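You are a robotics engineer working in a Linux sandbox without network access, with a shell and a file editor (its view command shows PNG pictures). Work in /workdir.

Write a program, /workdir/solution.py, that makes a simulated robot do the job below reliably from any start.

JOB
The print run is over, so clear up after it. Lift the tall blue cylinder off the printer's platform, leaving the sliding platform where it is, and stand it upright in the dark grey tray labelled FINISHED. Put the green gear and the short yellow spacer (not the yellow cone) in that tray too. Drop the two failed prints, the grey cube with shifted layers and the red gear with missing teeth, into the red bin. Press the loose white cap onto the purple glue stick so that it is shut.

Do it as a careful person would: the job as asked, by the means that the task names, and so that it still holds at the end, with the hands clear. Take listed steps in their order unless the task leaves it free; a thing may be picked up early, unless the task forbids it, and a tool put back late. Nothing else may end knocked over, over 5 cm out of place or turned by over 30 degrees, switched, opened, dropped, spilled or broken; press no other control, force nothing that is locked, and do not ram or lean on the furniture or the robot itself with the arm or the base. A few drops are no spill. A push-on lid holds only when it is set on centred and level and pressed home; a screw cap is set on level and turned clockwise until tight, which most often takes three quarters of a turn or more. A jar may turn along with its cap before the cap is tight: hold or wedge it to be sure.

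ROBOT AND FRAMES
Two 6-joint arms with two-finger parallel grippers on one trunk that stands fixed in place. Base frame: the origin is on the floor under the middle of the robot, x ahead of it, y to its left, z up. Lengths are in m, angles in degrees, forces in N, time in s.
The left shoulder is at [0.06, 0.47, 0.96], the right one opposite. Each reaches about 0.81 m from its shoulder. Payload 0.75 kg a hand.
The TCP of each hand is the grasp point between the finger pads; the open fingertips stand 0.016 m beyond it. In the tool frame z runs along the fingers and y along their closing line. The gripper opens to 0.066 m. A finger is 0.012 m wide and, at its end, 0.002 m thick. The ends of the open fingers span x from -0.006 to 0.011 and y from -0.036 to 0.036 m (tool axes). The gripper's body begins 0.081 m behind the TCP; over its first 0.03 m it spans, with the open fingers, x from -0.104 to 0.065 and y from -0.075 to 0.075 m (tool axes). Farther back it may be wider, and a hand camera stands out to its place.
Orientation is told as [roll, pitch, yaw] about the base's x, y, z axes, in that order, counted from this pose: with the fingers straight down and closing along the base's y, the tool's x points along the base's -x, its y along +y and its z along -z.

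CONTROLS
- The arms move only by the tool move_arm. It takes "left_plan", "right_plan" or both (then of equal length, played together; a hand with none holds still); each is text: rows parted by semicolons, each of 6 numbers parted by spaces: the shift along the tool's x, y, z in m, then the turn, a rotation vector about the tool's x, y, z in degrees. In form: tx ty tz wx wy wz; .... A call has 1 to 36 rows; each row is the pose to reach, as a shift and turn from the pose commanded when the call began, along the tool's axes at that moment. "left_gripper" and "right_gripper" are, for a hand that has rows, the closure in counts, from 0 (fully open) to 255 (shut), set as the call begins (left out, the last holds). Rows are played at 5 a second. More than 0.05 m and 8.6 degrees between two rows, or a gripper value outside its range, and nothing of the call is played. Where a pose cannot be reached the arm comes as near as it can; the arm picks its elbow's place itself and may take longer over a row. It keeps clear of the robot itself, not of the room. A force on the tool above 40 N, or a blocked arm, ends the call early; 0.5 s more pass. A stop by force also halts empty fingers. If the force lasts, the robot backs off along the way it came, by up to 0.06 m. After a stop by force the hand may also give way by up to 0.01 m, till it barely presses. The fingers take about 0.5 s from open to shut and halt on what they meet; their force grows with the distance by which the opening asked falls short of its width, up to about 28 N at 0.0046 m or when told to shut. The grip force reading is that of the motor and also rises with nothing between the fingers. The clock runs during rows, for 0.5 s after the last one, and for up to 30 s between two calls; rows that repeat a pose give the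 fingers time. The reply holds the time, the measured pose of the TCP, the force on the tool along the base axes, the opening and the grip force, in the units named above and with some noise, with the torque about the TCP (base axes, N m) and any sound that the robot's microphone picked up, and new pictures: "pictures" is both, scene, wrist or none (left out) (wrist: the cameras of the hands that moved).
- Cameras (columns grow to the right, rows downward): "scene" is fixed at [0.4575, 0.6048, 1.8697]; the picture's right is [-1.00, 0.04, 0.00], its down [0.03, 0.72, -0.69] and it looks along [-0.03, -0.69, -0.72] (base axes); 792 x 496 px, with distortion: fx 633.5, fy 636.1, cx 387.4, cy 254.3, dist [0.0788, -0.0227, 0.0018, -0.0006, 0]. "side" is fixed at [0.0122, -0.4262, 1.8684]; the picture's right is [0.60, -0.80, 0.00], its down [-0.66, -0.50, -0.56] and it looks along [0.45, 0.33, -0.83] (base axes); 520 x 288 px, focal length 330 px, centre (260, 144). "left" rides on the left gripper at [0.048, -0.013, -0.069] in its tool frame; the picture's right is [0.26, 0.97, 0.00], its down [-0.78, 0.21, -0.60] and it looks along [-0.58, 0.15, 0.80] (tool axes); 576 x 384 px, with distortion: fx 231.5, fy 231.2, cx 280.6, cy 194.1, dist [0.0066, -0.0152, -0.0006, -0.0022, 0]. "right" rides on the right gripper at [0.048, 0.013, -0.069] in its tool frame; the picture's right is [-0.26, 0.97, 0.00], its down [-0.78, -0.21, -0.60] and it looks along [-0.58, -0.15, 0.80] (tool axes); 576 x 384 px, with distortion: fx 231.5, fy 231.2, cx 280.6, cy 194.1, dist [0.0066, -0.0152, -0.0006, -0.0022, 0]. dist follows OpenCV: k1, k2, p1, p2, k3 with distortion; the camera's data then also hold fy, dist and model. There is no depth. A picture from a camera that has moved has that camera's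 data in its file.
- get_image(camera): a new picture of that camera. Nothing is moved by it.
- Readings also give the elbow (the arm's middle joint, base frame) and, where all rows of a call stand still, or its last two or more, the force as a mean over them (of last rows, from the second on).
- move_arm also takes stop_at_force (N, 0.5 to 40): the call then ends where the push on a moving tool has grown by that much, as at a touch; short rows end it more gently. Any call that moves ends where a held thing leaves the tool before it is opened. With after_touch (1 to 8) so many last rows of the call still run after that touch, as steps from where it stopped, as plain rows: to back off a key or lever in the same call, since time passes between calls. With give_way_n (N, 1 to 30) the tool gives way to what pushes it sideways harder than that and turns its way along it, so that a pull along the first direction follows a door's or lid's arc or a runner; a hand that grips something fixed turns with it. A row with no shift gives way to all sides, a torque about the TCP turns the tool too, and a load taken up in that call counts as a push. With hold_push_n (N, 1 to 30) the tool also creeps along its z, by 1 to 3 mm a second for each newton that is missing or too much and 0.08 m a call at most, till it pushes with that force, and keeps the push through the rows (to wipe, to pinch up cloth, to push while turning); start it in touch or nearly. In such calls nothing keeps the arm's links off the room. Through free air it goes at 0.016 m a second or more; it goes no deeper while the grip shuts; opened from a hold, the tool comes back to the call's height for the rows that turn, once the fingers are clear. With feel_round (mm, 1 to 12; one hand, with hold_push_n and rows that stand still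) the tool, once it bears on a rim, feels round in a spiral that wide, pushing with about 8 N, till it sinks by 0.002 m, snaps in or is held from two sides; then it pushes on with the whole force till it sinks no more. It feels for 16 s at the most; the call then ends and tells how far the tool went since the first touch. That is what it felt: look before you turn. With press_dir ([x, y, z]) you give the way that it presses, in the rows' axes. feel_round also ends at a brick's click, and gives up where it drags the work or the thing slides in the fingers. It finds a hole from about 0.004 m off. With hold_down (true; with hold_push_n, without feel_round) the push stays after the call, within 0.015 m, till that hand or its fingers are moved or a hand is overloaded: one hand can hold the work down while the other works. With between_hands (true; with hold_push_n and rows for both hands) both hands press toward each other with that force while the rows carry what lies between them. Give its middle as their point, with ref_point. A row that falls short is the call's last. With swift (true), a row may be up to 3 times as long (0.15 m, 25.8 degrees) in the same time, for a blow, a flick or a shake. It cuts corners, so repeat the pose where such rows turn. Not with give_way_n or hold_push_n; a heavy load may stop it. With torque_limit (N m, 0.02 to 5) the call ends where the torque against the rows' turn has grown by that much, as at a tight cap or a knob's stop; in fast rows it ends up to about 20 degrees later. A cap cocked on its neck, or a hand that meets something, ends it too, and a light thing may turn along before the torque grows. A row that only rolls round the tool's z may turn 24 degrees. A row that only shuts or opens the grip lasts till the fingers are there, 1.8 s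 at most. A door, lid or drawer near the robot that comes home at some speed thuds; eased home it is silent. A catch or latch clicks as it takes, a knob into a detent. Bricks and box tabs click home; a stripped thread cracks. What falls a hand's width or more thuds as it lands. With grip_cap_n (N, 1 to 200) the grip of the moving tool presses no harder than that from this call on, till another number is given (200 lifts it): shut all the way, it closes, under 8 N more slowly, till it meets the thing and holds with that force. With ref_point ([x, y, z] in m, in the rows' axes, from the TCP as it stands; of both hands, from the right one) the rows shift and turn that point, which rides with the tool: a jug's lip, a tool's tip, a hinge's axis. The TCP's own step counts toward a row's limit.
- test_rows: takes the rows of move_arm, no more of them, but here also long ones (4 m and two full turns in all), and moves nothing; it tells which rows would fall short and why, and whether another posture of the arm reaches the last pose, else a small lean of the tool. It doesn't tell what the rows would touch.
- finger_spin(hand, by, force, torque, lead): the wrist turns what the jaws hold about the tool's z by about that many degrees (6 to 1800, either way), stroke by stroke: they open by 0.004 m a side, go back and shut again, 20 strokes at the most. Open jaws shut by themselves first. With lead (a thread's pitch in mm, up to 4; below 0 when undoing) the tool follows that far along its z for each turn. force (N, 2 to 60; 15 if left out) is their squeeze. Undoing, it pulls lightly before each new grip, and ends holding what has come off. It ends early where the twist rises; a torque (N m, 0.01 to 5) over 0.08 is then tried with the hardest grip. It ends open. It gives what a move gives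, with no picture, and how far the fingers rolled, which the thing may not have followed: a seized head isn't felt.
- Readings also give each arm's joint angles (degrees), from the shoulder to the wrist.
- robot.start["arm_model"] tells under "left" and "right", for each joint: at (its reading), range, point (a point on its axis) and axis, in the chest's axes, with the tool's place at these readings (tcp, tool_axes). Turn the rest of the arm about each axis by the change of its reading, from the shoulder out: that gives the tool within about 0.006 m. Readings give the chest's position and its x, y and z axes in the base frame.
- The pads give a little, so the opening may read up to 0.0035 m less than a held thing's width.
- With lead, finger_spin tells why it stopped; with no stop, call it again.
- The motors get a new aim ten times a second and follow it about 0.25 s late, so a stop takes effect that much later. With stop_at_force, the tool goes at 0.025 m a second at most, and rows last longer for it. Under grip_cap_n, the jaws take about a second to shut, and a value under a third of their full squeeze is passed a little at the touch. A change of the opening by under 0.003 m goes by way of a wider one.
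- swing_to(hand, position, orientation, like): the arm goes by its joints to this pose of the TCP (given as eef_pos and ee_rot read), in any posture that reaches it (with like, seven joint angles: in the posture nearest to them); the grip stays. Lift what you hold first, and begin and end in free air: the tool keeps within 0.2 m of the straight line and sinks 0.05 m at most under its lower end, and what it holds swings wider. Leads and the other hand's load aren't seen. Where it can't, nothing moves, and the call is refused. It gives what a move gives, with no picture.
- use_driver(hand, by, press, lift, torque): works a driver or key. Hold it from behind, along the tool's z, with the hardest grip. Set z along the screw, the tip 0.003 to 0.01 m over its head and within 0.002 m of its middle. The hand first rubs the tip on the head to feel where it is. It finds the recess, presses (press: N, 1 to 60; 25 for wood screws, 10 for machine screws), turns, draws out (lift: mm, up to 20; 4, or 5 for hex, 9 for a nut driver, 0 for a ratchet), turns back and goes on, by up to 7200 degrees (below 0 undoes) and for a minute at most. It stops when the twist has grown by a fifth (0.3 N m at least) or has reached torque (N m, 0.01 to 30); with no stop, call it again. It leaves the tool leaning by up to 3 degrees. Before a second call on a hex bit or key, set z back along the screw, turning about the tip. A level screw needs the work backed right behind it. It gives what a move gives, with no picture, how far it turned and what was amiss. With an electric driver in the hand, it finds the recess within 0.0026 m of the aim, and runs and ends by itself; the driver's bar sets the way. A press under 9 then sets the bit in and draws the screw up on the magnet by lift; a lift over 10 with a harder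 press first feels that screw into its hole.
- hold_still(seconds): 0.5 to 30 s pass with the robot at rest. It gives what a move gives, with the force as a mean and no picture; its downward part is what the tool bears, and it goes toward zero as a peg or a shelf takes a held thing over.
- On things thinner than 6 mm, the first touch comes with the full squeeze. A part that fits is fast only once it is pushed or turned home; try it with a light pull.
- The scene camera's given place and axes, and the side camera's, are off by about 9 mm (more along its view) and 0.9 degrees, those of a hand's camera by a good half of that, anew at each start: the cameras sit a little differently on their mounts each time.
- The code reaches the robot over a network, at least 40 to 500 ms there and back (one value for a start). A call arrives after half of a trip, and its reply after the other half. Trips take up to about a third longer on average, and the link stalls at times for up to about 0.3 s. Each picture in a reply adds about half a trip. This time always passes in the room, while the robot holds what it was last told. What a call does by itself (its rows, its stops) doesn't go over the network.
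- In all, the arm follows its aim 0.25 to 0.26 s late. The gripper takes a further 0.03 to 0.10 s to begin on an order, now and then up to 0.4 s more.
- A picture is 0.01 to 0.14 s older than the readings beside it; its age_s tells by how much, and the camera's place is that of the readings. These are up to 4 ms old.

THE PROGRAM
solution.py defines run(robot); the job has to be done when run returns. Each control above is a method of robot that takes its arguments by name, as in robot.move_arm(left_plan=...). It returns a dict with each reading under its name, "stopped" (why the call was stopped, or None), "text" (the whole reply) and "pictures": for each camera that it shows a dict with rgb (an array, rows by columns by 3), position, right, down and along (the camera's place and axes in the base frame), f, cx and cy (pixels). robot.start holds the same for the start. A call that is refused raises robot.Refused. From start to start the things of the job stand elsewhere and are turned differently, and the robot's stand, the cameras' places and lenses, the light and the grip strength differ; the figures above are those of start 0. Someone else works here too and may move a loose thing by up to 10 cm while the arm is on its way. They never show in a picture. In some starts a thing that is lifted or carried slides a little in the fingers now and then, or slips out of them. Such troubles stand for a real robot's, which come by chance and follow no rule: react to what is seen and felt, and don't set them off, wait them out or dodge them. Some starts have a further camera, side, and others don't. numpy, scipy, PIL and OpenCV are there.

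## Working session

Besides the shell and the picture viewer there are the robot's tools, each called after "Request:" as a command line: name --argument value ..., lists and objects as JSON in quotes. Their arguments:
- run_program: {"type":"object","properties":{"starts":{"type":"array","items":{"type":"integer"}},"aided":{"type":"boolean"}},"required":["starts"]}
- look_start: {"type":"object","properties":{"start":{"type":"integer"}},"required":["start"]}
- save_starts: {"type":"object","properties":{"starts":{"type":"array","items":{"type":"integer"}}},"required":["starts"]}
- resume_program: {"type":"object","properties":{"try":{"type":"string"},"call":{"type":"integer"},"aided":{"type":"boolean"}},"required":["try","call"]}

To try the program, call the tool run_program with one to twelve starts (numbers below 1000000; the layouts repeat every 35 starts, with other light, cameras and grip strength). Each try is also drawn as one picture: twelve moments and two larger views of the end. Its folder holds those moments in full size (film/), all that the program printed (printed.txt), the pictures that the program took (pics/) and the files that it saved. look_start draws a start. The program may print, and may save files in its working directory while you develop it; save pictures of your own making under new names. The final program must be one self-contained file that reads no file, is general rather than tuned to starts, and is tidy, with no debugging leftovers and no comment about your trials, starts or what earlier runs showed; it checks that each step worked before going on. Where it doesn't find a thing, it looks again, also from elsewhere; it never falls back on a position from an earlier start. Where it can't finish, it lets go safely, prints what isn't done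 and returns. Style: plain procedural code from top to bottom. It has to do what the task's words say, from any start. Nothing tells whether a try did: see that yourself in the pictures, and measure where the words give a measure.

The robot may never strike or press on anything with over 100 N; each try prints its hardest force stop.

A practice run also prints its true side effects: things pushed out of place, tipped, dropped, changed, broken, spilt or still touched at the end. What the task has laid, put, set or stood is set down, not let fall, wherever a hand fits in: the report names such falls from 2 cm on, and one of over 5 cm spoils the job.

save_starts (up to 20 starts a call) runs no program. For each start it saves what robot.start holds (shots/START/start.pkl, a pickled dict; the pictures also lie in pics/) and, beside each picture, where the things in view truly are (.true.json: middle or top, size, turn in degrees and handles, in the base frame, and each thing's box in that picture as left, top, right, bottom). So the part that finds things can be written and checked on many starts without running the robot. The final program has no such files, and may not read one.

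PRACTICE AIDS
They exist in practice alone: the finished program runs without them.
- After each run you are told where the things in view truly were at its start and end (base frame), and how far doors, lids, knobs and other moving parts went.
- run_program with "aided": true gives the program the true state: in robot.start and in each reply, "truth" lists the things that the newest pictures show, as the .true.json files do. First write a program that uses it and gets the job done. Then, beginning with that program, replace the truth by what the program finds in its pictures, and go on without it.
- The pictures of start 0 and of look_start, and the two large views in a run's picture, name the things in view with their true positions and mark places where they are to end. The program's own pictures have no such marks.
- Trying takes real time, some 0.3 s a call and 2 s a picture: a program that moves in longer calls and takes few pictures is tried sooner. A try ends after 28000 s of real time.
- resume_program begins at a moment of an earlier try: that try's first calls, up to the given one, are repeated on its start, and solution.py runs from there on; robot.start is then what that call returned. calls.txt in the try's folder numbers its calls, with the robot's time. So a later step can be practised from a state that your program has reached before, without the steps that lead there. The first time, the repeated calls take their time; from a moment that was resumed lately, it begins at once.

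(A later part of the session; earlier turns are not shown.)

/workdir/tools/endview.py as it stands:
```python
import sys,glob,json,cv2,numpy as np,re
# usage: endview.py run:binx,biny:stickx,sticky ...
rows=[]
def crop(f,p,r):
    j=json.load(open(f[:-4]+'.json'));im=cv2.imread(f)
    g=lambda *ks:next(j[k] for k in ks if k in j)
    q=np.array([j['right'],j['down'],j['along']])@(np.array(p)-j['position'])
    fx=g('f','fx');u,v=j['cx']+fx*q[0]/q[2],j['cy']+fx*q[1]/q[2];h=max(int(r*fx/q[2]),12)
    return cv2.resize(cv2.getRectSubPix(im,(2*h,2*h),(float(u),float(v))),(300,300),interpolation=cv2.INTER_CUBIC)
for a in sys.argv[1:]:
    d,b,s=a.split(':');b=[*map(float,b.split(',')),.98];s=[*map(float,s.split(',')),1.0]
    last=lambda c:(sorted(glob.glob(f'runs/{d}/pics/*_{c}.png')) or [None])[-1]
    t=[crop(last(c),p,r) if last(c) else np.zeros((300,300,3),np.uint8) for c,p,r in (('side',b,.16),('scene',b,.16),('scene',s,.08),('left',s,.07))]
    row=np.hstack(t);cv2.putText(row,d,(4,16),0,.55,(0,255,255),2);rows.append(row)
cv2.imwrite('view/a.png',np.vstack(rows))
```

Request:
run_program --starts '[2019,2020,2022,2023,2025,2026,2028,2029,2030,2031,2032,2033]'

```text
start 2019: the program ran to its end; ended at 287 s after 160 calls; force stops 0; side effects: none; picture: runs/031_start2019/film.png
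truly, at the start (base frame, m): cylinder middle [0.669, -0.332, 1.113], turned 90.0 degrees; finished tray top [0.51, -0.35, 0.944], turned 90.0 degrees; cube with shifted layers middle [0.375, -0.21, 0.952], turned -166.0 degrees; reject bin middle [0.53, -0.09, 1.002], turned 90.0 degrees; gear with missing teeth middle [0.346, -0.115, 0.948], turned 47.0 degrees; gear middle [0.35, -0.342, 0.948], turned -161.0 degrees; spacer middle [0.372, -0.435, 0.952], turned 162.0 degrees; glue stick middle [0.466, 0.07, 0.982], turned -98.0 degrees; finished tray middle [0.51, -0.35, 0.957], turned 90.0 degrees; cone middle [0.633, 0.485, 0.971], turned 136.0 degrees; star knob middle [0.633, 0.585, 0.958], turned 116.0 degrees; sample tray middle [0.665, 0.535, 0.955], turned 87.0 degrees; print platform middle [0.689, -0.332, 1.036], slid to 0.0 (shut 0.0, open 0.16); gear middle [0.695, 0.485, 0.952], turned 162.0 degrees
truly, at the end (base frame, m): cylinder middle [0.538, -0.3, 1.013], turned 97.0 degrees; finished tray top [0.51, -0.35, 0.944], turned 90.0 degrees; reject bin middle [0.53, -0.09, 1.002], turned 90.0 degrees; gear with missing teeth middle [0.462, -0.118, 0.952], turned 40.0 degrees; gear middle [0.491, -0.367, 0.952], turned 175.0 degrees; spacer middle [0.547, -0.393, 0.956], turned 170.0 degrees; glue stick middle [0.465, 0.071, 0.982], turned -98.0 degrees; finished tray middle [0.51, -0.35, 0.957], turned 90.0 degrees; print platform middle [0.689, -0.332, 1.036], slid to -0.0 (shut 0.0, open 0.16); bench scale tare button middle [0.614, 0.24, 0.959], slid to -0.0 (shut 0.0, open 0.002)
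truly, parts that move: print platform slides from 0 (shut) to 160 (open) mm: 0 at the start, 0 to 0 on the way, -0 at the end; bench scale tare button slides from 0 (shut) to 2 (open) mm: -0 at the start, -0 to -0 on the way, -0 at the end; printer stop key slides from 0 (shut) to 3 (open) mm: -0 at the start, -0 to -0 on the way, -0 at the end; printer print key slides from 0 (shut) to 3 (open) mm: -0 at the start, -0 to -0 on the way, -0 at the end; printer home key slides from 0 (shut) to 3 (open) mm: -0 at the start, -0 to -0 on the way, -0 at the end; printer park key slides from 0 (shut) to 3 (open) mm: -0 at the start, -0 to -0 on the way, -0 at the end; print head slides from -5 (shut) to 125 (open) mm: -0 at the start, -0 to -0 on the way, -0 at the end; printer heat key slides from 0 (shut) to 3 (open) mm: -0 at the start, -0 to -0 on the way, -0 at the end
All done.

start 2020: the program ran to its end; ended at 324 s after 182 calls; force stops 0; side effects: none; picture: runs/031_start2020/film.png
truly, at the start (base frame, m): cylinder middle [0.669, -0.382, 1.113], turned 90.0 degrees; finished tray top [0.51, -0.4, 0.944], turned 90.0 degrees; cube with shifted layers middle [0.348, -0.271, 0.952], turned 37.0 degrees; reject bin middle [0.53, -0.14, 1.002], turned 90.0 degrees; gear with missing teeth middle [0.352, -0.183, 0.948], turned -5.0 degrees; gear middle [0.373, -0.35, 0.948], turned 24.0 degrees; spacer middle [0.375, -0.529, 0.952], turned 153.0 degrees; glue stick middle [0.559, 0.028, 0.982], turned 118.0 degrees; finished tray middle [0.51, -0.4, 0.957], turned 90.0 degrees; cone middle [0.633, 0.435, 0.971], turned 136.0 degrees; star knob middle [0.633, 0.535, 0.958], turned 116.0 degrees; print platform middle [0.689, -0.382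, 1.036], slid to 0.0 (shut 0.0, open 0.16); sample tray middle [0.665, 0.485, 0.955], turned 87.0 degrees; gear middle [0.695, 0.435, 0.952], turned 162.0 degrees; test cube middle [0.695, 0.535, 0.956], turned 163.0 degrees
truly, at the end (base frame, m): cylinder middle [0.541, -0.35, 1.013], turned 98.0 degrees; finished tray top [0.51, -0.4, 0.944], turned 90.0 degrees; reject bin middle [0.53, -0.14, 1.002], turned 90.0 degrees; gear with missing teeth middle [0.461, -0.165, 0.952], turned -12.0 degrees; gear middle [0.489, -0.417, 0.952], turned 11.0 degrees; spacer middle [0.547, -0.434, 0.956], turned 173.0 degrees; glue stick middle [0.562, 0.027, 0.982], turned 117.0 degrees; finished tray middle [0.51, -0.4, 0.957], turned 90.0 degrees; print platform middle [0.689, -0.382, 1.036], slid to 0.0 (shut 0.0, open 0.16)
truly, parts that move: print platform slides from 0 (shut) to 160 (open) mm: 0 at the start, 0 to 0 on the way, 0 at the end; bench scale tare button slides from 0 (shut) to 2 (open) mm: -0 at the start, -0 to -0 on the way, -0 at the end; printer stop key slides from 0 (shut) to 3 (open) mm: -0 at the start, -0 to -0 on the way, -0 at the end; printer print key slides from 0 (shut) to 3 (open) mm: -0 at the start, -0 to -0 on the way, -0 at the end; printer home key slides from 0 (shut) to 3 (open) mm: -0 at the start, -0 to -0 on the way, -0 at the end; print head slides from -5 (shut) to 125 (open) mm: -0 at the start, -0 to -0 on the way, -0 at the end; printer heat key slides from 0 (shut) to 3 (open) mm: -0 at the start, -0 to -0 on the way, -0 at the end; filament feed lever turns from 0 (shut) to 60 (open) degrees: -0 at the start, -0 to -0 on the way, -0 at the end
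All done.

start 2022: the program ran to its end; ended at 217 s after 139 calls; force stops 0; side effects: none; picture: runs/031_start2022/film.png
truly, at the start (base frame, m): cylinder middle [0.619, -0.182, 1.113], turned 90.0 degrees; finished tray top [0.434, -0.26, 0.944], turned -92.0 degrees; cube with shifted layers middle [0.429, -0.071, 0.952], turned 139.0 degrees; reject bin middle [0.48, 0.06, 1.002], turned 90.0 degrees; gear with missing teeth middle [0.302, 0.035, 0.948], turned -34.0 degrees; gear middle [0.292, -0.116, 0.948], turned -149.0 degrees; spacer middle [0.315, -0.203, 0.952], turned 26.0 degrees; glue stick middle [0.406, 0.371, 0.982], turned 127.0 degrees; finished tray middle [0.434, -0.26, 0.957], turned -92.0 degrees; bench scale tare button middle [0.564, 0.39, 0.959], slid to -0.0 (shut 0.0, open 0.002); glue stick cap middle [0.34, 0.16, 0.954], turned 90.0 degrees; cone middle [0.583, 0.635, 0.971], turned 136.0 degrees; bench scale middle [0.65, 0.445, 0.949], turned -90.0 degrees; gear middle [0.645, 0.635, 0.952], turned 162.0 degrees; sample tray middle [0.615, 0.685, 0.955], turned 87.0 degrees; star knob middle [0.583, 0.735, 0.958], turned 116.0 degrees
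truly, at the end (base frame, m): cylinder middle [0.456, -0.208, 1.013], turned 101.0 degrees; finished tray top [0.433, -0.26, 0.944], turned -92.0 degrees; cube with shifted layers middle [0.476, 0.076, 0.957], turned 32.0 degrees; reject bin middle [0.48, 0.06, 1.002], turned 90.0 degrees; gear middle [0.41, -0.277, 0.952], turned 153.0 degrees; spacer middle [0.468, -0.294, 0.956], turned 15.0 degrees; glue stick middle [0.406, 0.37, 0.982], turned 129.0 degrees; glue stick cap middle [0.406, 0.37, 1.022], turned 124.0 degrees; finished tray middle [0.433, -0.26, 0.957], turned -92.0 degrees; bench scale tare button middle [0.564, 0.39, 0.959], slid to -0.0 (shut 0.0, open 0.002); cone middle [0.583, 0.635, 0.971], turned 136.0 degrees; bench scale middle [0.65, 0.445, 0.949], turned -90.0 degrees; gear middle [0.645, 0.635, 0.952], turned 162.0 degrees; sample tray middle [0.615, 0.685, 0.955], turned 87.0 degrees; star knob middle [0.583, 0.735, 0.958], turned 116.0 degrees
truly, parts that move: bench scale tare button slides from 0 (shut) to 2 (open) mm: -0 at the start, -0 to -0 on the way, -0 at the end; printer print key slides from 0 (shut) to 3 (open) mm: -0 at the start, -0 to -0 on the way, -0 at the end; printer home key slides from 0 (shut) to 3 (open) mm: -0 at the start, -0 to -0 on the way, -0 at the end; printer park key slides from 0 (shut) to 3 (open) mm: -0 at the start, -0 to -0 on the way, -0 at the end; printer stop key slides from 0 (shut) to 3 (open) mm: -0 at the start, -0 to -0 on the way, -0 at the end; printer power switch turns from -12 (shut) to 12 (open) degrees: 12 at the start, 12 to 12 on the way, 12 at the end; print platform slides from 0 (shut) to 160 (open) mm: 0 at the start, 0 to 0 on the way, 0 at the end; printer heat key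 slides from 0 (shut) to 3 (open) mm: -0 at the start, -0 to -0 on the way, -0 at the end
All done.

start 2023: the program ran to its end; ended at 246 s after 161 calls; force stops 0; side effects: none; picture: runs/031_start2023/film.png
truly, at the start (base frame, m): cylinder middle [0.669, -0.332, 1.113], turned 90.0 degrees; finished tray top [0.51, -0.35, 0.944], turned 90.0 degrees; cube with shifted layers middle [0.369, -0.169, 0.952], turned -15.0 degrees; reject bin middle [0.53, -0.09, 1.002], turned 90.0 degrees; gear with missing teeth middle [0.36, -0.068, 0.948], turned -7.0 degrees; gear middle [0.362, -0.321, 0.948], turned 112.0 degrees; spacer middle [0.338, -0.48, 0.952], turned 103.0 degrees; glue stick middle [0.478, 0.129, 0.982], turned -29.0 degrees; finished tray middle [0.51, -0.35, 0.957], turned 90.0 degrees; cone middle [0.633, 0.485, 0.971], turned 136.0 degrees; star knob middle [0.633, 0.585, 0.958], turned 116.0 degrees; sample tray middle [0.665, 0.535, 0.955], turned 87.0 degrees; print platform middle [0.689, -0.332, 1.036], slid to 0.0 (shut 0.0, open 0.16); bench scale tare button middle [0.614, 0.24, 0.959], slid to -0.0 (shut 0.0, open 0.002); gear middle [0.695, 0.485, 0.952], turned 162.0 degrees
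truly, at the end (base frame, m): cylinder middle [0.532, -0.299, 1.013], turned 97.0 degrees; finished tray top [0.51, -0.349, 0.944], turned 90.0 degrees; reject bin middle [0.53, -0.09, 1.002], turned 90.0 degrees; gear middle [0.496, -0.367, 0.952], turned 101.0 degrees; spacer middle [0.546, -0.392, 0.956], turned 108.0 degrees; glue stick middle [0.475, 0.132, 0.982], turned -29.0 degrees; finished tray middle [0.51, -0.349, 0.957], turned 90.0 degrees; cone middle [0.633, 0.485, 0.971], turned 136.0 degrees; glue stick cap middle [0.475, 0.132, 1.022], turned 105.0 degrees; star knob middle [0.633, 0.585, 0.958], turned 116.0 degrees; sample tray middle [0.665, 0.535, 0.955], turned 87.0 degrees; bench scale tare button middle [0.614, 0.24, 0.959], slid to -0.0 (shut 0.0, open 0.002)
truly, parts that move: print platform slides from 0 (shut) to 160 (open) mm: 0 at the start, 0 to 0 on the way, 0 at the end; bench scale tare button slides from 0 (shut) to 2 (open) mm: -0 at the start, -0 to -0 on the way, -0 at the end; printer stop key slides from 0 (shut) to 3 (open) mm: -0 at the start, -0 to -0 on the way, -0 at the end; printer heat key slides from 0 (shut) to 3 (open) mm: -0 at the start, -0 to -0 on the way, -0 at the end; printer print key slides from 0 (shut) to 3 (open) mm: -0 at the start, -0 to -0 on the way, -0 at the end; printer home key slides from 0 (shut) to 3 (open) mm: -0 at the start, -0 to -0 on the way, -0 at the end; printer park key slides from 0 (shut) to 3 (open) mm: -0 at the start, -0 to -0 on the way, -0 at the end; upright cable chain slides from -2 (shut) to 168 (open) mm: 0.2 at the start, 0.2 to 0.3 on the way, 0.3 at the end
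All done.

start 2025: the program ran to its end; ended at 244 s after 151 calls; force stops 0; side effects: none; picture: runs/031_start2025/film.png
truly, at the start (base frame, m): cylinder middle [0.619, -0.182, 1.113], turned 90.0 degrees; finished tray top [0.46, -0.2, 0.944], turned 90.0 degrees; cube with shifted layers middle [0.36, -0.111, 0.952], turned 172.0 degrees; reject bin middle [0.48, 0.06, 1.002], turned 90.0 degrees; gear with missing teeth middle [0.281, 0.047, 0.948], turned -46.0 degrees; gear middle [0.297, -0.089, 0.948], turned 2.0 degrees; spacer middle [0.293, -0.373, 0.952], turned -28.0 degrees; glue stick middle [0.447, 0.331, 0.982], turned -22.0 degrees; bench scale tare button middle [0.564, 0.39, 0.959], slid to -0.0 (shut 0.0, open 0.002); glue stick cap middle [0.34, 0.16, 0.954], turned 90.0 degrees; finished tray middle [0.46, -0.2, 0.957], turned 90.0 degrees; cone middle [0.583, 0.635, 0.971], turned 136.0 degrees; bench scale middle [0.65, 0.445, 0.949], turned -90.0 degrees; gear middle [0.645, 0.635, 0.952], turned 162.0 degrees; sample tray middle [0.615, 0.685, 0.955], turned 87.0 degrees; star knob middle [0.583, 0.735, 0.958], turned 116.0 degrees
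truly, at the end (base frame, m): cylinder middle [0.485, -0.15, 1.013], turned 100.0 degrees; finished tray top [0.46, -0.2, 0.944], turned 90.0 degrees; cube with shifted layers middle [0.465, 0.057, 0.957], turned 3.0 degrees; reject bin middle [0.48, 0.06, 1.002], turned 90.0 degrees; gear with missing teeth middle [0.414, 0.032, 0.952], turned -34.0 degrees; gear middle [0.44, -0.219, 0.952], turned -22.0 degrees; spacer middle [0.496, -0.232, 0.956], turned -46.0 degrees; glue stick middle [0.443, 0.332, 0.982], turned -20.0 degrees; glue stick cap middle [0.443, 0.332, 1.022], turned 121.0 degrees; bench scale tare button middle [0.564, 0.39, 0.959], slid to -0.0 (shut 0.0, open 0.002); finished tray middle [0.46, -0.2, 0.957], turned 90.0 degrees; cone middle [0.583, 0.635, 0.971], turned 136.0 degrees; bench scale middle [0.65, 0.445, 0.949], turned -90.0 degrees
truly, parts that move: bench scale tare button slides from 0 (shut) to 2 (open) mm: -0 at the start, -0 to -0 on the way, -0 at the end; printer print key slides from 0 (shut) to 3 (open) mm: -0 at the start, -0 to -0 on the way, -0 at the end; printer home key slides from 0 (shut) to 3 (open) mm: -0 at the start, -0 to -0 on the way, -0 at the end; printer park key slides from 0 (shut) to 3 (open) mm: -0 at the start, -0 to -0 on the way, -0 at the end; print platform slides from 0 (shut) to 160 (open) mm: 0 at the start, 0 to 0 on the way, 0 at the end; printer stop key slides from 0 (shut) to 3 (open) mm: -0 at the start, -0 to -0 on the way, -0 at the end; printer heat key slides from 0 (shut) to 3 (open) mm: -0 at the start, -0 to -0 on the way, -0 at the end; upright cable chain slides from -2 (shut) to 168 (open) mm: 0.2 at the start, 0.2 to 0.3 on the way, 0.3 at the end
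All done.

start 2026: the program ran to its end; ended at 236 s after 151 calls; force stops 0; side effects: none; picture: runs/031_start2026/film.png
truly, at the start (base frame, m): cylinder middle [0.669, -0.232, 1.113], turned 90.0 degrees; finished tray top [0.51, -0.25, 0.944], turned 90.0 degrees; cube with shifted layers middle [0.339, -0.104, 0.952], turned 154.0 degrees; reject bin middle [0.53, 0.01, 1.002], turned 90.0 degrees; gear with missing teeth middle [0.351, -0.007, 0.948], turned -31.0 degrees; gear middle [0.363, -0.188, 0.948], turned -134.0 degrees; spacer middle [0.339, -0.293, 0.952], turned -44.0 degrees; glue stick middle [0.533, 0.212, 0.982], turned 73.0 degrees; finished tray middle [0.51, -0.25, 0.957], turned 90.0 degrees; bench scale tare button middle [0.614, 0.34, 0.959], slid to -0.0 (shut 0.0, open 0.002); cone middle [0.633, 0.585, 0.971], turned 136.0 degrees; glue stick cap middle [0.39, 0.11, 0.954], turned 90.0 degrees; star knob middle [0.633, 0.685, 0.958], turned 116.0 degrees
truly, at the end (base frame, m): cylinder middle [0.536, -0.193, 1.013], turned 103.0 degrees; finished tray top [0.51, -0.249, 0.944], turned 90.0 degrees; cube with shifted layers middle [0.548, 0.05, 0.956], turned 136.0 degrees; reject bin middle [0.53, 0.01, 1.002], turned 90.0 degrees; gear with missing teeth middle [0.465, -0.02, 0.952], turned -40.0 degrees; gear middle [0.488, -0.267, 0.952], turned 179.0 degrees; spacer middle [0.546, -0.292, 0.956], turned -51.0 degrees; glue stick middle [0.532, 0.213, 0.982], turned 75.0 degrees; glue stick cap middle [0.532, 0.213, 1.022], turned 110.0 degrees; finished tray middle [0.51, -0.249, 0.957], turned 90.0 degrees; bench scale tare button middle [0.614, 0.34, 0.959], slid to -0.0 (shut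 0.0, open 0.002); cone middle [0.633, 0.585, 0.971], turned 136.0 degrees
truly, parts that move: bench scale tare button slides from 0 (shut) to 2 (open) mm: -0 at the start, -0 to -0 on the way, -0 at the end; print platform slides from 0 (shut) to 160 (open) mm: 0 at the start, 0 to 0 on the way, 0 at the end; printer stop key slides from 0 (shut) to 3 (open) mm: -0 at the start, -0 to -0 on the way, -0 at the end; printer heat key slides from 0 (shut) to 3 (open) mm: -0 at the start, -0 to -0 on the way, -0 at the end; upright cable chain slides from -2 (shut) to 168 (open) mm: 0.2 at the start, 0.2 to 0.3 on the way, 0.3 at the end; print head slides from -5 (shut) to 125 (open) mm: -0 at the start, -0 to -0 on the way, -0 at the end; filament feed lever turns from 0 (shut) to 60 (open) degrees: -0 at the start, -0 to -0 on the way, -0 at the end; printer gantry slides from 0 (shut) to 168 (open) mm: 0.5 at the start, 0.5 to 0.7 on the way, 0.7 at the end
All done.

start 2028: the program ran to its end; ended at 262 s after 148 calls; force stops 0; side effects: none; picture: runs/031_start2028/film.png
truly, at the start (base frame, m): cylinder middle [0.669, -0.132, 1.113], turned 90.0 degrees; finished tray top [0.51, -0.15, 0.944], turned 90.0 degrees; cube with shifted layers middle [0.351, 0.033, 0.952], turned 69.0 degrees; reject bin middle [0.53, 0.11, 1.002], turned 90.0 degrees; gear with missing teeth middle [0.326, 0.189, 0.948], turned 107.0 degrees; gear middle [0.338, -0.16, 0.948], turned 102.0 degrees; spacer middle [0.38, -0.286, 0.952], turned 151.0 degrees; glue stick middle [0.401, 0.264, 0.982], turned 170.0 degrees; glue stick cap middle [0.39, 0.21, 0.954], turned 90.0 degrees; bench scale tare button middle [0.614, 0.44, 0.959], slid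 to -0.0 (shut 0.0, open 0.002); finished tray middle [0.51, -0.15, 0.957], turned 90.0 degrees; cube with shifted layers middle [0.496, 0.134, 0.956], turned -179.0 degrees; cone middle [0.633, 0.685, 0.971], turned 136.0 degrees
truly, at the end (base frame, m): cylinder middle [0.537, -0.103, 1.013], turned 96.0 degrees; finished tray top [0.51, -0.15, 0.944], turned 90.0 degrees; cube with shifted layers middle [0.515, 0.093, 0.956], turned 45.0 degrees; reject bin middle [0.53, 0.11, 1.002], turned 90.0 degrees; gear with missing teeth middle [0.455, 0.107, 0.952], turned 103.0 degrees; gear middle [0.491, -0.166, 0.952], turned 59.0 degrees; spacer middle [0.546, -0.193, 0.956], turned 141.0 degrees; glue stick middle [0.397, 0.267, 0.982], turned 169.0 degrees; glue stick cap middle [0.397, 0.267, 1.022], turned 50.0 degrees; bench scale tare button middle [0.614, 0.44, 0.959], slid to -0.0 (shut 0.0, open 0.002); cube with shifted layers middle [0.496, 0.134, 0.956], turned -179.0 degrees; finished tray middle [0.51, -0.15, 0.957], turned 90.0 degrees
truly, parts that move: bench scale tare button slides from 0 (shut) to 2 (open) mm: -0 at the start, -0 to -0 on the way, -0 at the end; printer print key slides from 0 (shut) to 3 (open) mm: -0 at the start, -0 to -0 on the way, -0 at the end; printer home key slides from 0 (shut) to 3 (open) mm: -0 at the start, -0 to -0 on the way, -0 at the end; print platform slides from 0 (shut) to 160 (open) mm: 0 at the start, 0 to 0 on the way, 0 at the end; printer stop key slides from 0 (shut) to 3 (open) mm: -0 at the start, -0 to -0 on the way, -0 at the end; printer heat key slides from 0 (shut) to 3 (open) mm: -0 at the start, -0 to -0 on the way, -0 at the end; upright cable chain slides from -2 (shut) to 168 (open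) mm: 0.2 at the start, 0.2 to 0.2 on the way, 0.2 at the end; print head slides from -5 (shut) to 125 (open) mm: -0 at the start, -0 to -0 on the way, -0 at the end
All done.

start 2029: the program ran to its end; ended at 239 s after 152 calls; force stops 0; side effects: none; picture: runs/031_start2029/film.png
truly, at the start (base frame, m): cylinder middle [0.669, -0.232, 1.113], turned 90.0 degrees; finished tray top [0.51, -0.25, 0.944], turned 90.0 degrees; cube with shifted layers middle [0.347, 0.025, 0.952], turned -126.0 degrees; reject bin middle [0.53, 0.01, 1.002], turned 90.0 degrees; gear with missing teeth middle [0.325, 0.131, 0.948], turned 79.0 degrees; gear middle [0.373, -0.206, 0.948], turned -152.0 degrees; spacer middle [0.371, -0.332, 0.952], turned 146.0 degrees; glue stick middle [0.435, 0.115, 0.982], turned -77.0 degrees; finished tray middle [0.51, -0.25, 0.957], turned 90.0 degrees; bench scale tare button middle [0.614, 0.34, 0.959], slid to -0.0 (shut 0.0, open 0.002); cone middle [0.633, 0.585, 0.971], turned 136.0 degrees; glue stick cap middle [0.39, 0.11, 0.954], turned 90.0 degrees; star knob middle [0.633, 0.685, 0.958], turned 116.0 degrees
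truly, at the end (base frame, m): cylinder middle [0.533, -0.195, 1.013], turned 97.0 degrees; finished tray top [0.511, -0.249, 0.944], turned 90.0 degrees; cube with shifted layers middle [0.518, -0.029, 0.956], turned -133.0 degrees; reject bin middle [0.53, 0.01, 1.002], turned 90.0 degrees; gear with missing teeth middle [0.461, -0.015, 0.952], turned 82.0 degrees; gear middle [0.489, -0.267, 0.952], turned 149.0 degrees; spacer middle [0.546, -0.293, 0.956], turned 133.0 degrees; glue stick middle [0.435, 0.114, 0.982], turned -78.0 degrees; finished tray middle [0.511, -0.249, 0.957], turned 90.0 degrees; bench scale tare button middle [0.614, 0.34, 0.959], slid to -0.0 (shut 0.0, open 0.002); glue stick cap middle [0.435, 0.114, 1.022], turned 48.0 degrees; cone middle [0.633, 0.585, 0.971], turned 136.0 degrees
truly, parts that move: bench scale tare button slides from 0 (shut) to 2 (open) mm: -0 at the start, -0 to -0 on the way, -0 at the end; print platform slides from 0 (shut) to 160 (open) mm: 0 at the start, 0 to 0 on the way, 0 at the end; printer stop key slides from 0 (shut) to 3 (open) mm: -0 at the start, -0 to -0 on the way, -0 at the end; printer heat key slides from 0 (shut) to 3 (open) mm: -0 at the start, -0 to -0 on the way, -0 at the end; printer print key slides from 0 (shut) to 3 (open) mm: -0 at the start, -0 to -0 on the way, -0 at the end; printer park key slides from 0 (shut) to 3 (open) mm: -0 at the start, -0 to -0 on the way, -0 at the end; upright cable chain slides from -2 (shut) to 168 (open) mm: 0.2 at the start, 0.2 to 0.3 on the way, 0.3 at the end; print head slides from -5 (shut) to 125 (open) mm: -0 at the start, -0 to -0 on the way, -0 at the end
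All done.

start 2030: the program ran to its end; ended at 219 s after 138 calls; force stops 0; side effects: none; picture: runs/031_start2030/film.png
truly, at the start (base frame, m): cylinder middle [0.719, -0.282, 1.113], turned 90.0 degrees; finished tray top [0.56, -0.3, 0.944], turned 90.0 degrees; cube with shifted layers middle [0.386, -0.101, 0.952], turned -23.0 degrees; reject bin middle [0.58, -0.04, 1.002], turned 90.0 degrees; gear with missing teeth middle [0.435, -0.042, 0.948], turned 90.0 degrees; gear middle [0.386, -0.316, 0.948], turned 121.0 degrees; spacer middle [0.402, -0.407, 0.952], turned 166.0 degrees; glue stick middle [0.392, 0.155, 0.982], turned 34.0 degrees; finished tray middle [0.56, -0.3, 0.957], turned 90.0 degrees; cone middle [0.683, 0.535, 0.971], turned 136.0 degrees
truly, at the end (base frame, m): cylinder middle [0.585, -0.251, 1.013], turned 98.0 degrees; finished tray top [0.56, -0.3, 0.944], turned 90.0 degrees; cube with shifted layers middle [0.558, -0.033, 0.958], turned -168.0 degrees; reject bin middle [0.58, -0.04, 1.002], turned 90.0 degrees; gear with missing teeth middle [0.531, -0.078, 0.952], turned -107.0 degrees; gear middle [0.539, -0.32, 0.952], turned 100.0 degrees; spacer middle [0.596, -0.346, 0.956], turned 175.0 degrees; glue stick middle [0.39, 0.158, 0.982], turned 33.0 degrees; glue stick cap middle [0.39, 0.158, 1.022], turned 77.0 degrees; finished tray middle [0.56, -0.3, 0.957], turned 90.0 degrees
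truly, parts that move: bench scale tare button slides from 0 (shut) to 2 (open) mm: -0 at the start, -0 to -0 on the way, -0 at the end; print platform slides from 0 (shut) to 160 (open) mm: 0 at the start, 0 to 0 on the way, 0 at the end; upright cable chain slides from -2 (shut) to 168 (open) mm: 0.2 at the start, 0.2 to 0.3 on the way, 0.3 at the end; print head slides from -5 (shut) to 125 (open) mm: -0 at the start, -0 to -0 on the way, -0 at the end; printer stop key slides from 0 (shut) to 3 (open) mm: -0 at the start, -0 to -0 on the way, -0 at the end; printer heat key slides from 0 (shut) to 3 (open) mm: -0 at the start, -0 to -0 on the way, -0 at the end; filament feed lever turns from 0 (shut) to 60 (open) degrees: -0 at the start, -0 to -0 on the way, -0 at the end; printer park key slides from 0 (shut) to 3 (open) mm: -0 at the start, -0 to -0 on the way, -0 at the end
All done.

start 2031: the program ran to its end; ended at 267 s after 156 calls; force stops 0; side effects: none; picture: runs/031_start2031/film.png
truly, at the start (base frame, m): cylinder middle [0.619, -0.182, 1.113], turned 90.0 degrees; finished tray top [0.46, -0.2, 0.944], turned 90.0 degrees; cube with shifted layers middle [0.271, -0.093, 0.952], turned -144.0 degrees; reject bin middle [0.48, 0.06, 1.002], turned 90.0 degrees; gear with missing teeth middle [0.281, 0.094, 0.948], turned -134.0 degrees; gear middle [0.342, -0.143, 0.948], turned -11.0 degrees; spacer middle [0.278, -0.287, 0.952], turned -51.0 degrees; glue stick middle [0.515, 0.289, 0.982], turned -106.0 degrees; bench scale tare button middle [0.564, 0.39, 0.959], slid to -0.0 (shut 0.0, open 0.002); glue stick cap middle [0.34, 0.16, 0.954], turned 90.0 degrees; finished tray middle [0.46, -0.2, 0.957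], turned 90.0 degrees; cone middle [0.583, 0.635, 0.971], turned 136.0 degrees; bench scale middle [0.65, 0.445, 0.949], turned -90.0 degrees; gear middle [0.645, 0.635, 0.952], turned 162.0 degrees; sample tray middle [0.615, 0.685, 0.955], turned 87.0 degrees; star knob middle [0.583, 0.735, 0.958], turned 116.0 degrees
truly, at the end (base frame, m): cylinder middle [0.484, -0.149, 1.013], turned 98.0 degrees; finished tray top [0.46, -0.2, 0.944], turned 90.0 degrees; cube with shifted layers middle [0.477, 0.034, 0.957], turned 177.0 degrees; reject bin middle [0.48, 0.06, 1.002], turned 90.0 degrees; gear with missing teeth middle [0.425, 0.023, 0.952], turned -120.0 degrees; gear middle [0.441, -0.218, 0.952], turned -41.0 degrees; spacer middle [0.498, -0.242, 0.956], turned -72.0 degrees; glue stick middle [0.514, 0.289, 0.982], turned -106.0 degrees; glue stick cap middle [0.514, 0.289, 1.022], turned 122.0 degrees; bench scale tare button middle [0.564, 0.39, 0.959], slid to -0.0 (shut 0.0, open 0.002); finished tray middle [0.46, -0.2, 0.957], turned 90.0 degrees; cone middle [0.583, 0.635, 0.971], turned 136.0 degrees; bench scale middle [0.65, 0.445, 0.949], turned -90.0 degrees; gear middle [0.645, 0.635, 0.952], turned 162.0 degrees; sample tray middle [0.615, 0.685, 0.955], turned 87.0 degrees
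truly, parts that move: bench scale tare button slides from 0 (shut) to 2 (open) mm: -0 at the start, -0 to -0 on the way, -0 at the end; printer print key slides from 0 (shut) to 3 (open) mm: -0 at the start, -0 to -0 on the way, -0 at the end; printer home key slides from 0 (shut) to 3 (open) mm: -0 at the start, -0 to -0 on the way, -0 at the end; printer park key slides from 0 (shut) to 3 (open) mm: -0 at the start, -0 to -0 on the way, -0 at the end; printer stop key slides from 0 (shut) to 3 (open) mm: -0 at the start, -0 to -0 on the way, -0 at the end; print platform slides from 0 (shut) to 160 (open) mm: 0 at the start, 0 to 0 on the way, 0 at the end; printer heat key slides from 0 (shut) to 3 (open) mm: -0 at the start, -0 to -0 on the way, -0 at the end; upright cable chain slides from -2 (shut) to 168 (open) mm: 0.2 at the start, 0.2 to 0.3 on the way, 0.3 at the end
All done.

start 2032: the program ran to its end; ended at 270 s after 161 calls; force stops 0; side effects: none; picture: runs/031_start2032/film.png
truly, at the start (base frame, m): cylinder middle [0.719, -0.282, 1.113], turned 90.0 degrees; finished tray top [0.56, -0.3, 0.944], turned 90.0 degrees; cube with shifted layers middle [0.407, -0.204, 0.952], turned -147.0 degrees; reject bin middle [0.58, -0.04, 1.002], turned 90.0 degrees; gear with missing teeth middle [0.399, -0.036, 0.948], turned -124.0 degrees; gear middle [0.408, -0.305, 0.948], turned 93.0 degrees; spacer middle [0.4, -0.39, 0.952], turned -13.0 degrees; glue stick middle [0.545, 0.247, 0.982], turned 82.0 degrees; finished tray middle [0.56, -0.3, 0.957], turned 90.0 degrees; cone middle [0.683, 0.535, 0.971], turned 136.0 degrees
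truly, at the end (base frame, m): cylinder middle [0.583, -0.248, 1.013], turned 99.0 degrees; finished tray top [0.56, -0.3, 0.944], turned 90.0 degrees; cube with shifted layers middle [0.564, -0.077, 0.956], turned -140.0 degrees; reject bin middle [0.58, -0.04, 1.002], turned 90.0 degrees; gear with missing teeth middle [0.512, -0.069, 0.952], turned -134.0 degrees; gear middle [0.538, -0.318, 0.952], turned 71.0 degrees; spacer middle [0.596, -0.344, 0.956], turned -8.0 degrees; glue stick middle [0.543, 0.246, 0.982], turned 83.0 degrees; glue stick cap middle [0.543, 0.246, 1.022], turned 115.0 degrees; finished tray middle [0.56, -0.3, 0.957], turned 90.0 degrees; cone middle [0.683, 0.535, 0.971], turned 136.0 degrees
truly, parts that move: bench scale tare button slides from 0 (shut) to 2 (open) mm: -0 at the start, -0 to -0 on the way, -0 at the end; print platform slides from 0 (shut) to 160 (open) mm: 0 at the start, 0 to 0 on the way, 0 at the end; upright cable chain slides from -2 (shut) to 168 (open) mm: 0.2 at the start, 0.2 to 0.3 on the way, 0.3 at the end; print head slides from -5 (shut) to 125 (open) mm: -0 at the start, -0 to -0 on the way, -0 at the end; printer stop key slides from 0 (shut) to 3 (open) mm: -0 at the start, -0 to -0 on the way, -0 at the end; printer heat key slides from 0 (shut) to 3 (open) mm: -0 at the start, -0 to -0 on the way, -0 at the end; filament feed lever turns from 0 (shut) to 60 (open) degrees: -0 at the start, -0 to -0 on the way, -0 at the end; printer park key slides from 0 (shut) to 3 (open) mm: -0 at the start, -0 to -0 on the way, -0 at the end
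All done.

start 2033: the program ran to its end; ended at 260 s after 147 calls; force stops 0; side effects: none; picture: runs/031_start2033/film.png
truly, at the start (base frame, m): cylinder middle [0.669, -0.282, 1.113], turned 90.0 degrees; finished tray top [0.51, -0.3, 0.944], turned 90.0 degrees; cube with shifted layers middle [0.366, -0.152, 0.952], turned 74.0 degrees; reject bin middle [0.53, -0.04, 1.002], turned 90.0 degrees; gear with missing teeth middle [0.353, -0.015, 0.948], turned 169.0 degrees; gear middle [0.4, -0.236, 0.948], turned -93.0 degrees; spacer middle [0.372, -0.384, 0.952], turned -140.0 degrees; glue stick middle [0.59, 0.107, 0.982], turned 14.0 degrees; finished tray middle [0.51, -0.3, 0.957], turned 90.0 degrees; cone middle [0.633, 0.535, 0.971], turned 136.0 degrees; bench scale tare button middle [0.614, 0.29, 0.959], slid to -0.0 (shut 0.0, open 0.002); star knob middle [0.633, 0.635, 0.958], turned 116.0 degrees; sample tray middle [0.665, 0.585, 0.955], turned 87.0 degrees; print platform middle [0.689, -0.282, 1.036], slid to 0.0 (shut 0.0, open 0.16); gear middle [0.695, 0.535, 0.952], turned 162.0 degrees
truly, at the end (base frame, m): cylinder middle [0.536, -0.248, 1.013], turned 96.0 degrees; finished tray top [0.51, -0.3, 0.944], turned 90.0 degrees; cube with shifted layers middle [0.515, -0.078, 0.956], turned 40.0 degrees; reject bin middle [0.53, -0.04, 1.002], turned 90.0 degrees; gear with missing teeth middle [0.461, -0.073, 0.952], turned 165.0 degrees; gear middle [0.487, -0.318, 0.952], turned -107.0 degrees; spacer middle [0.545, -0.342, 0.956], turned -148.0 degrees; glue stick middle [0.589, 0.104, 0.982], turned 14.0 degrees; finished tray middle [0.51, -0.3, 0.957], turned 90.0 degrees; cone middle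 [0.633, 0.535, 0.971], turned 136.0 degrees; bench scale tare button middle [0.614, 0.29, 0.959], slid to -0.0 (shut 0.0, open 0.002); star knob middle [0.633, 0.635, 0.958], turned 116.0 degrees; sample tray middle [0.665, 0.585, 0.955], turned 87.0 degrees
truly, parts that move: bench scale tare button slides from 0 (shut) to 2 (open) mm: -0 at the start, -0 to -0 on the way, -0 at the end; print platform slides from 0 (shut) to 160 (open) mm: 0 at the start, 0 to 0 on the way, -0 at the end; printer stop key slides from 0 (shut) to 3 (open) mm: -0 at the start, -0 to -0 on the way, -0 at the end; printer print key slides from 0 (shut) to 3 (open) mm: -0 at the start, -0 to -0 on the way, -0 at the end; upright cable chain slides from -2 (shut) to 168 (open) mm: 0.2 at the start, 0.2 to 0.2 on the way, 0.2 at the end; print head slides from -5 (shut) to 125 (open) mm: -0 at the start, -0 to -0 on the way, -0 at the end; printer heat key slides from 0 (shut) to 3 (open) mm: -0 at the start, -0 to -0 on the way, -0 at the end; printer gantry slides from 0 (shut) to 168 (open) mm: 0.5 at the start, 0.5 to 0.6 on the way, 0.6 at the end
All done.
```

```bash
cd /workdir && cmp solution.py old/final_v2.py && echo same && wc -l solution.py && python3 tools/endview.py 031_start2019:0.53,-0.09:0.465,0.071 031_start2020:0.53,-0.14:0.562,0.027 031_start2022:0.48,0.06:0.406,0.37 031_start2023:0.53,-0.09:0.475,0.132 031_start2033:0.53,-0.04:0.589,0.104; ls
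```

```text
same
1649 solution.py
build.py
exp
mk.sh
old
pics
runs
shots
solution.py
src
start0
tools
view
```

View /workdir/view/a.png

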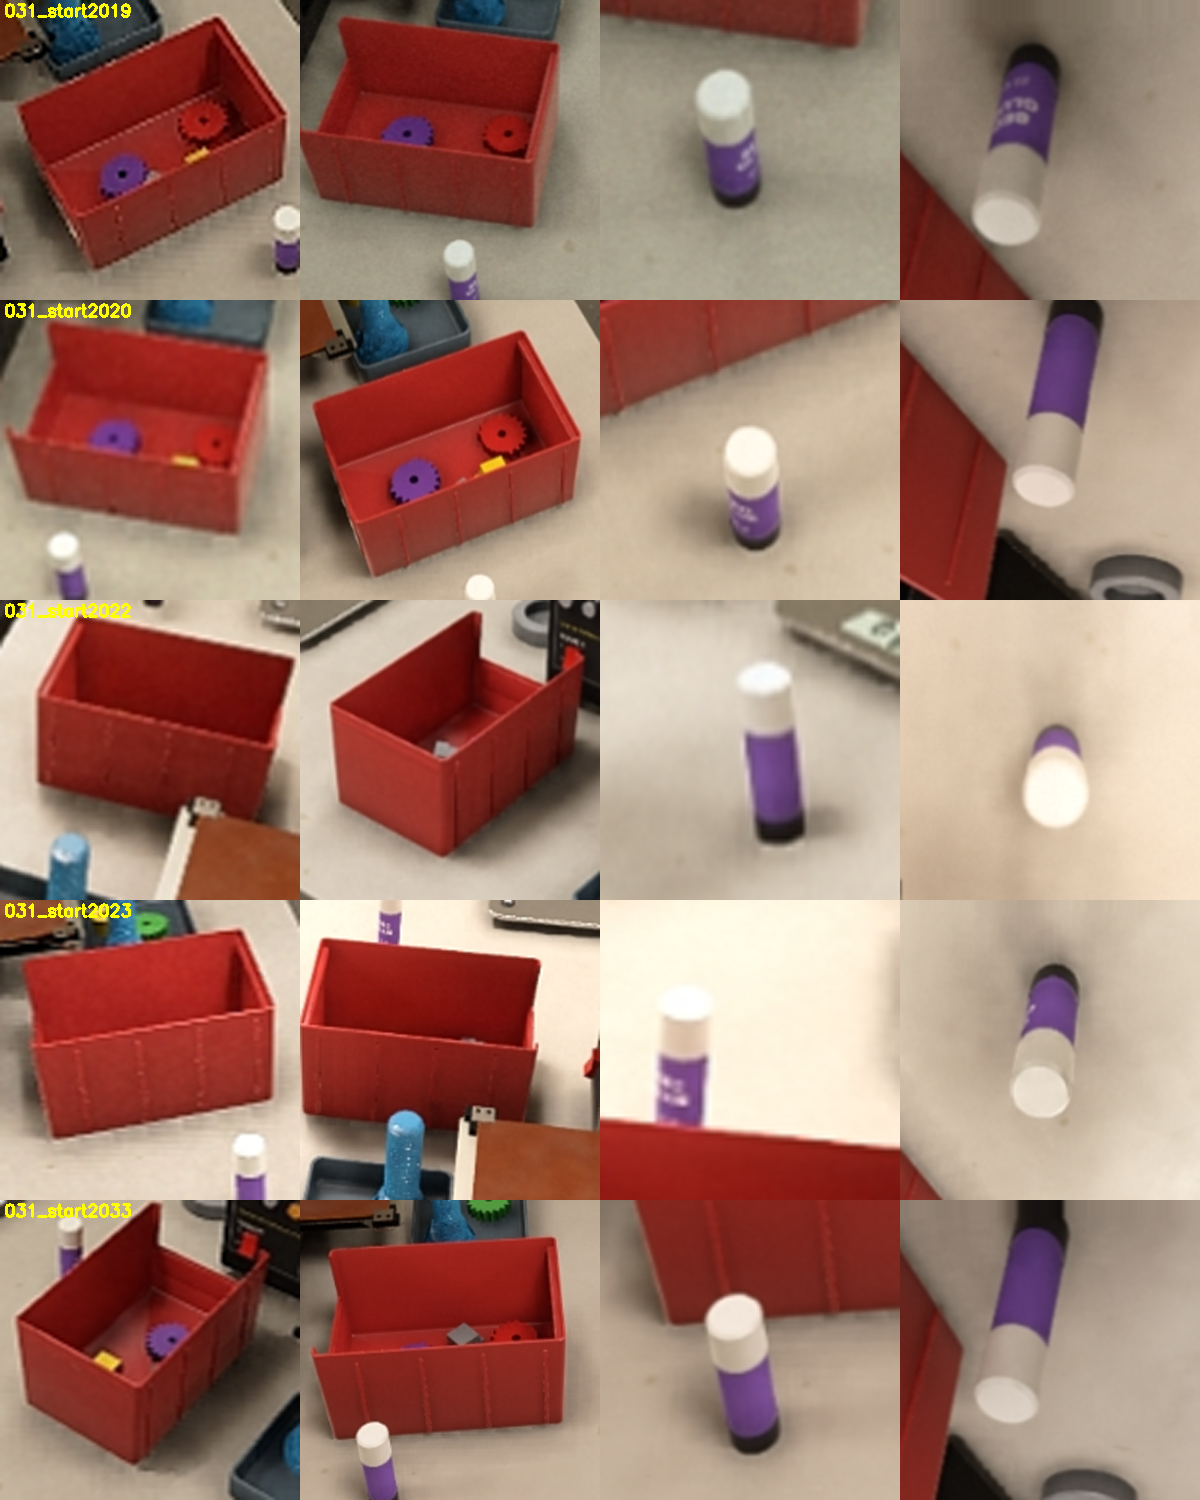

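```bash
cd /workdir && cat tools/endview.py; ls runs | tail -30; ls runs/031_start2019; tail -5 runs/031_start2019/calls.txt; tail -20 runs/031_start2019/printed.txt
```

```text
import sys,glob,json,cv2,numpy as np,re
# usage: endview.py run:binx,biny:stickx,sticky ...
rows=[]
def crop(f,p,r):
    j=json.load(open(f[:-4]+'.json'));im=cv2.imread(f)
    g=lambda *ks:next(j[k] for k in ks if k in j)
    q=np.array([j['right'],j['down'],j['along']])@(np.array(p)-j['position'])
    fx=g('f','fx');u,v=j['cx']+fx*q[0]/q[2],j['cy']+fx*q[1]/q[2];h=max(int(r*fx/q[2]),12)
    return cv2.resize(cv2.getRectSubPix(im,(2*h,2*h),(float(u),float(v))),(300,300),interpolation=cv2.INTER_CUBIC)
for a in sys.argv[1:]:
    d,b,s=a.split(':');b=[*map(float,b.split(',')),.98];s=[*map(float,s.split(',')),1.0]
    last=lambda c:(sorted(glob.glob(f'runs/{d}/pics/*_{c}.png')) or [None])[-1]
    t=[crop(last(c),p,r) if last(c) else np.zeros((300,300,3),np.uint8) for c,p,r in (('side',b,.16),('scene',b,.16),('scene',s,.08),('left',s,.07))]
    row=np.hstack(t);cv2.putText(row,d,(4,16),0,.55,(0,255,255),2);rows.append(row)
cv2.imwrite('view/a.png',np.vstack(rows))
027_start2007
027_start2008
027_start2010
027_start2011
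027_start2013
027_start2014
027_start2016
027_start2017
028_start2005
029_start2005
029_start3013
029_start3024
029_start3027
029_start3035
029_start3043
030_start2005
030_start3027
030_start3035
031_start2019
031_start2020
031_start2022
031_start2023
031_start2025
031_start2026
031_start2028
031_start2029
031_start2030
031_start2031
031_start2032
031_start2033
calls.txt
film
film.png
pics
printed.txt
solution.py
156 279.3 s get_image
157 279.9 s get_image
158 282.9 s move_arm
159 283.9 s move_arm
160 287.0 s move_arm
All done.
```

```bash
cd /workdir && ls exp; for s in 2019 2020 2022 2023; do echo $s; tail -1 runs/031_start$s/calls.txt; done; cat exp/peek*.py 2>/dev/null | head -60; grep -n "^def run" -A45 solution.py
```

```text
base.py
cap1.py
cap2.py
e1.py
e2.py
e3.py
e4.py
peek.py
tail.py
2019
160 287.0 s move_arm
2020
182 324.1 s move_arm
2022
139 216.5 s get_image
2023
161 245.6 s get_image
import numpy as np
def run(robot):
    t=robot.get_image(camera="scene")["truth"]
    b=next(x["centre"] for x in t if x["name"]=="reject bin")
    robot.swing_to(hand="right",position=[0.33,b[1]-0.1,1.2],orientation=[0,-10,0])
    seen={}
    for dx in (-0.07,-0.01):
        robot.swing_to(hand="right",position=[b[0]+dx,b[1],1.17],orientation=[0,0,20])
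        r=robot.get_image(camera="right")
        for x in r["truth"]:
            if x["name"] in("cube with shifted layers","gear with missing teeth","glue stick cap"): seen[x["name"],tuple(np.round(x["centre"],3).tolist())]=1
    print("bin",b,list(seen))
1627:def run(robot):
1628-    cell = set_up(robot)
1629-    get_bearings(cell)
1630-
1631-    done = {}
1632-    for name in GOALS:
1633-        done[name] = see_to(cell, name)
1634-        empty_hands(cell)
1635-
1636-    # Check that what went into the tray is still there.
1637-    for side in SIDE:
1638-        park(cell, side)
1639-    shown = glance(cell)
1640-    for name in [name for name, goal in GOALS.items() if goal == "tray" and done[name]]:
1641-        found = name in shown or name in cell["shown"] or search(cell, name)
1642-        if not (found and is_done(cell, name)):
1643-            done[name] = see_to(cell, name)
1644-            empty_hands(cell)
1645-
1646-    for side in SIDE:
1647-        park(cell, side)
1648-    missing = [f"{name} to the {GOALS[name]}" for name in GOALS if not done[name]]
1649-    print("Not done, or not confirmed: " + ", ".join(missing) if missing else "All done.")
```

```bash
cd /workdir && cat > exp/peek2.py <<'EOF'
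import numpy as np
from scipy.spatial.transform import Rotation as Rot
def run(robot):
    t=robot.get_image(camera="scene")["truth"]
    b=next(x["centre"] for x in t if x["name"]=="reject bin")
    seen={}
    def go(p,o):
        try:
            robot.swing_to(hand="right",position=p,orientation=o)
        except robot.Refused as e:
            print("refused",p,o); return
        r=robot.get_image(camera="right")
        for x in r["truth"]:
            if x["name"] in("cube with shifted layers","gear with missing teeth","glue stick cap","glue stick"): seen[x["name"],tuple(np.round(x["centre"],3).tolist())]=1
    go([0.33,b[1]-0.1,1.2],[0,-10,0])
    for dx,o in ((-0.07,[0,0,20]),(-0.01,[0,0,20]),(-0.03,[0,0,80])):
        go([b[0]+dx,b[1],1.17],o)
    print("bin",b,list(seen))
EOF
cp exp/peek2.py solution.py
```

```text
(no output)
```

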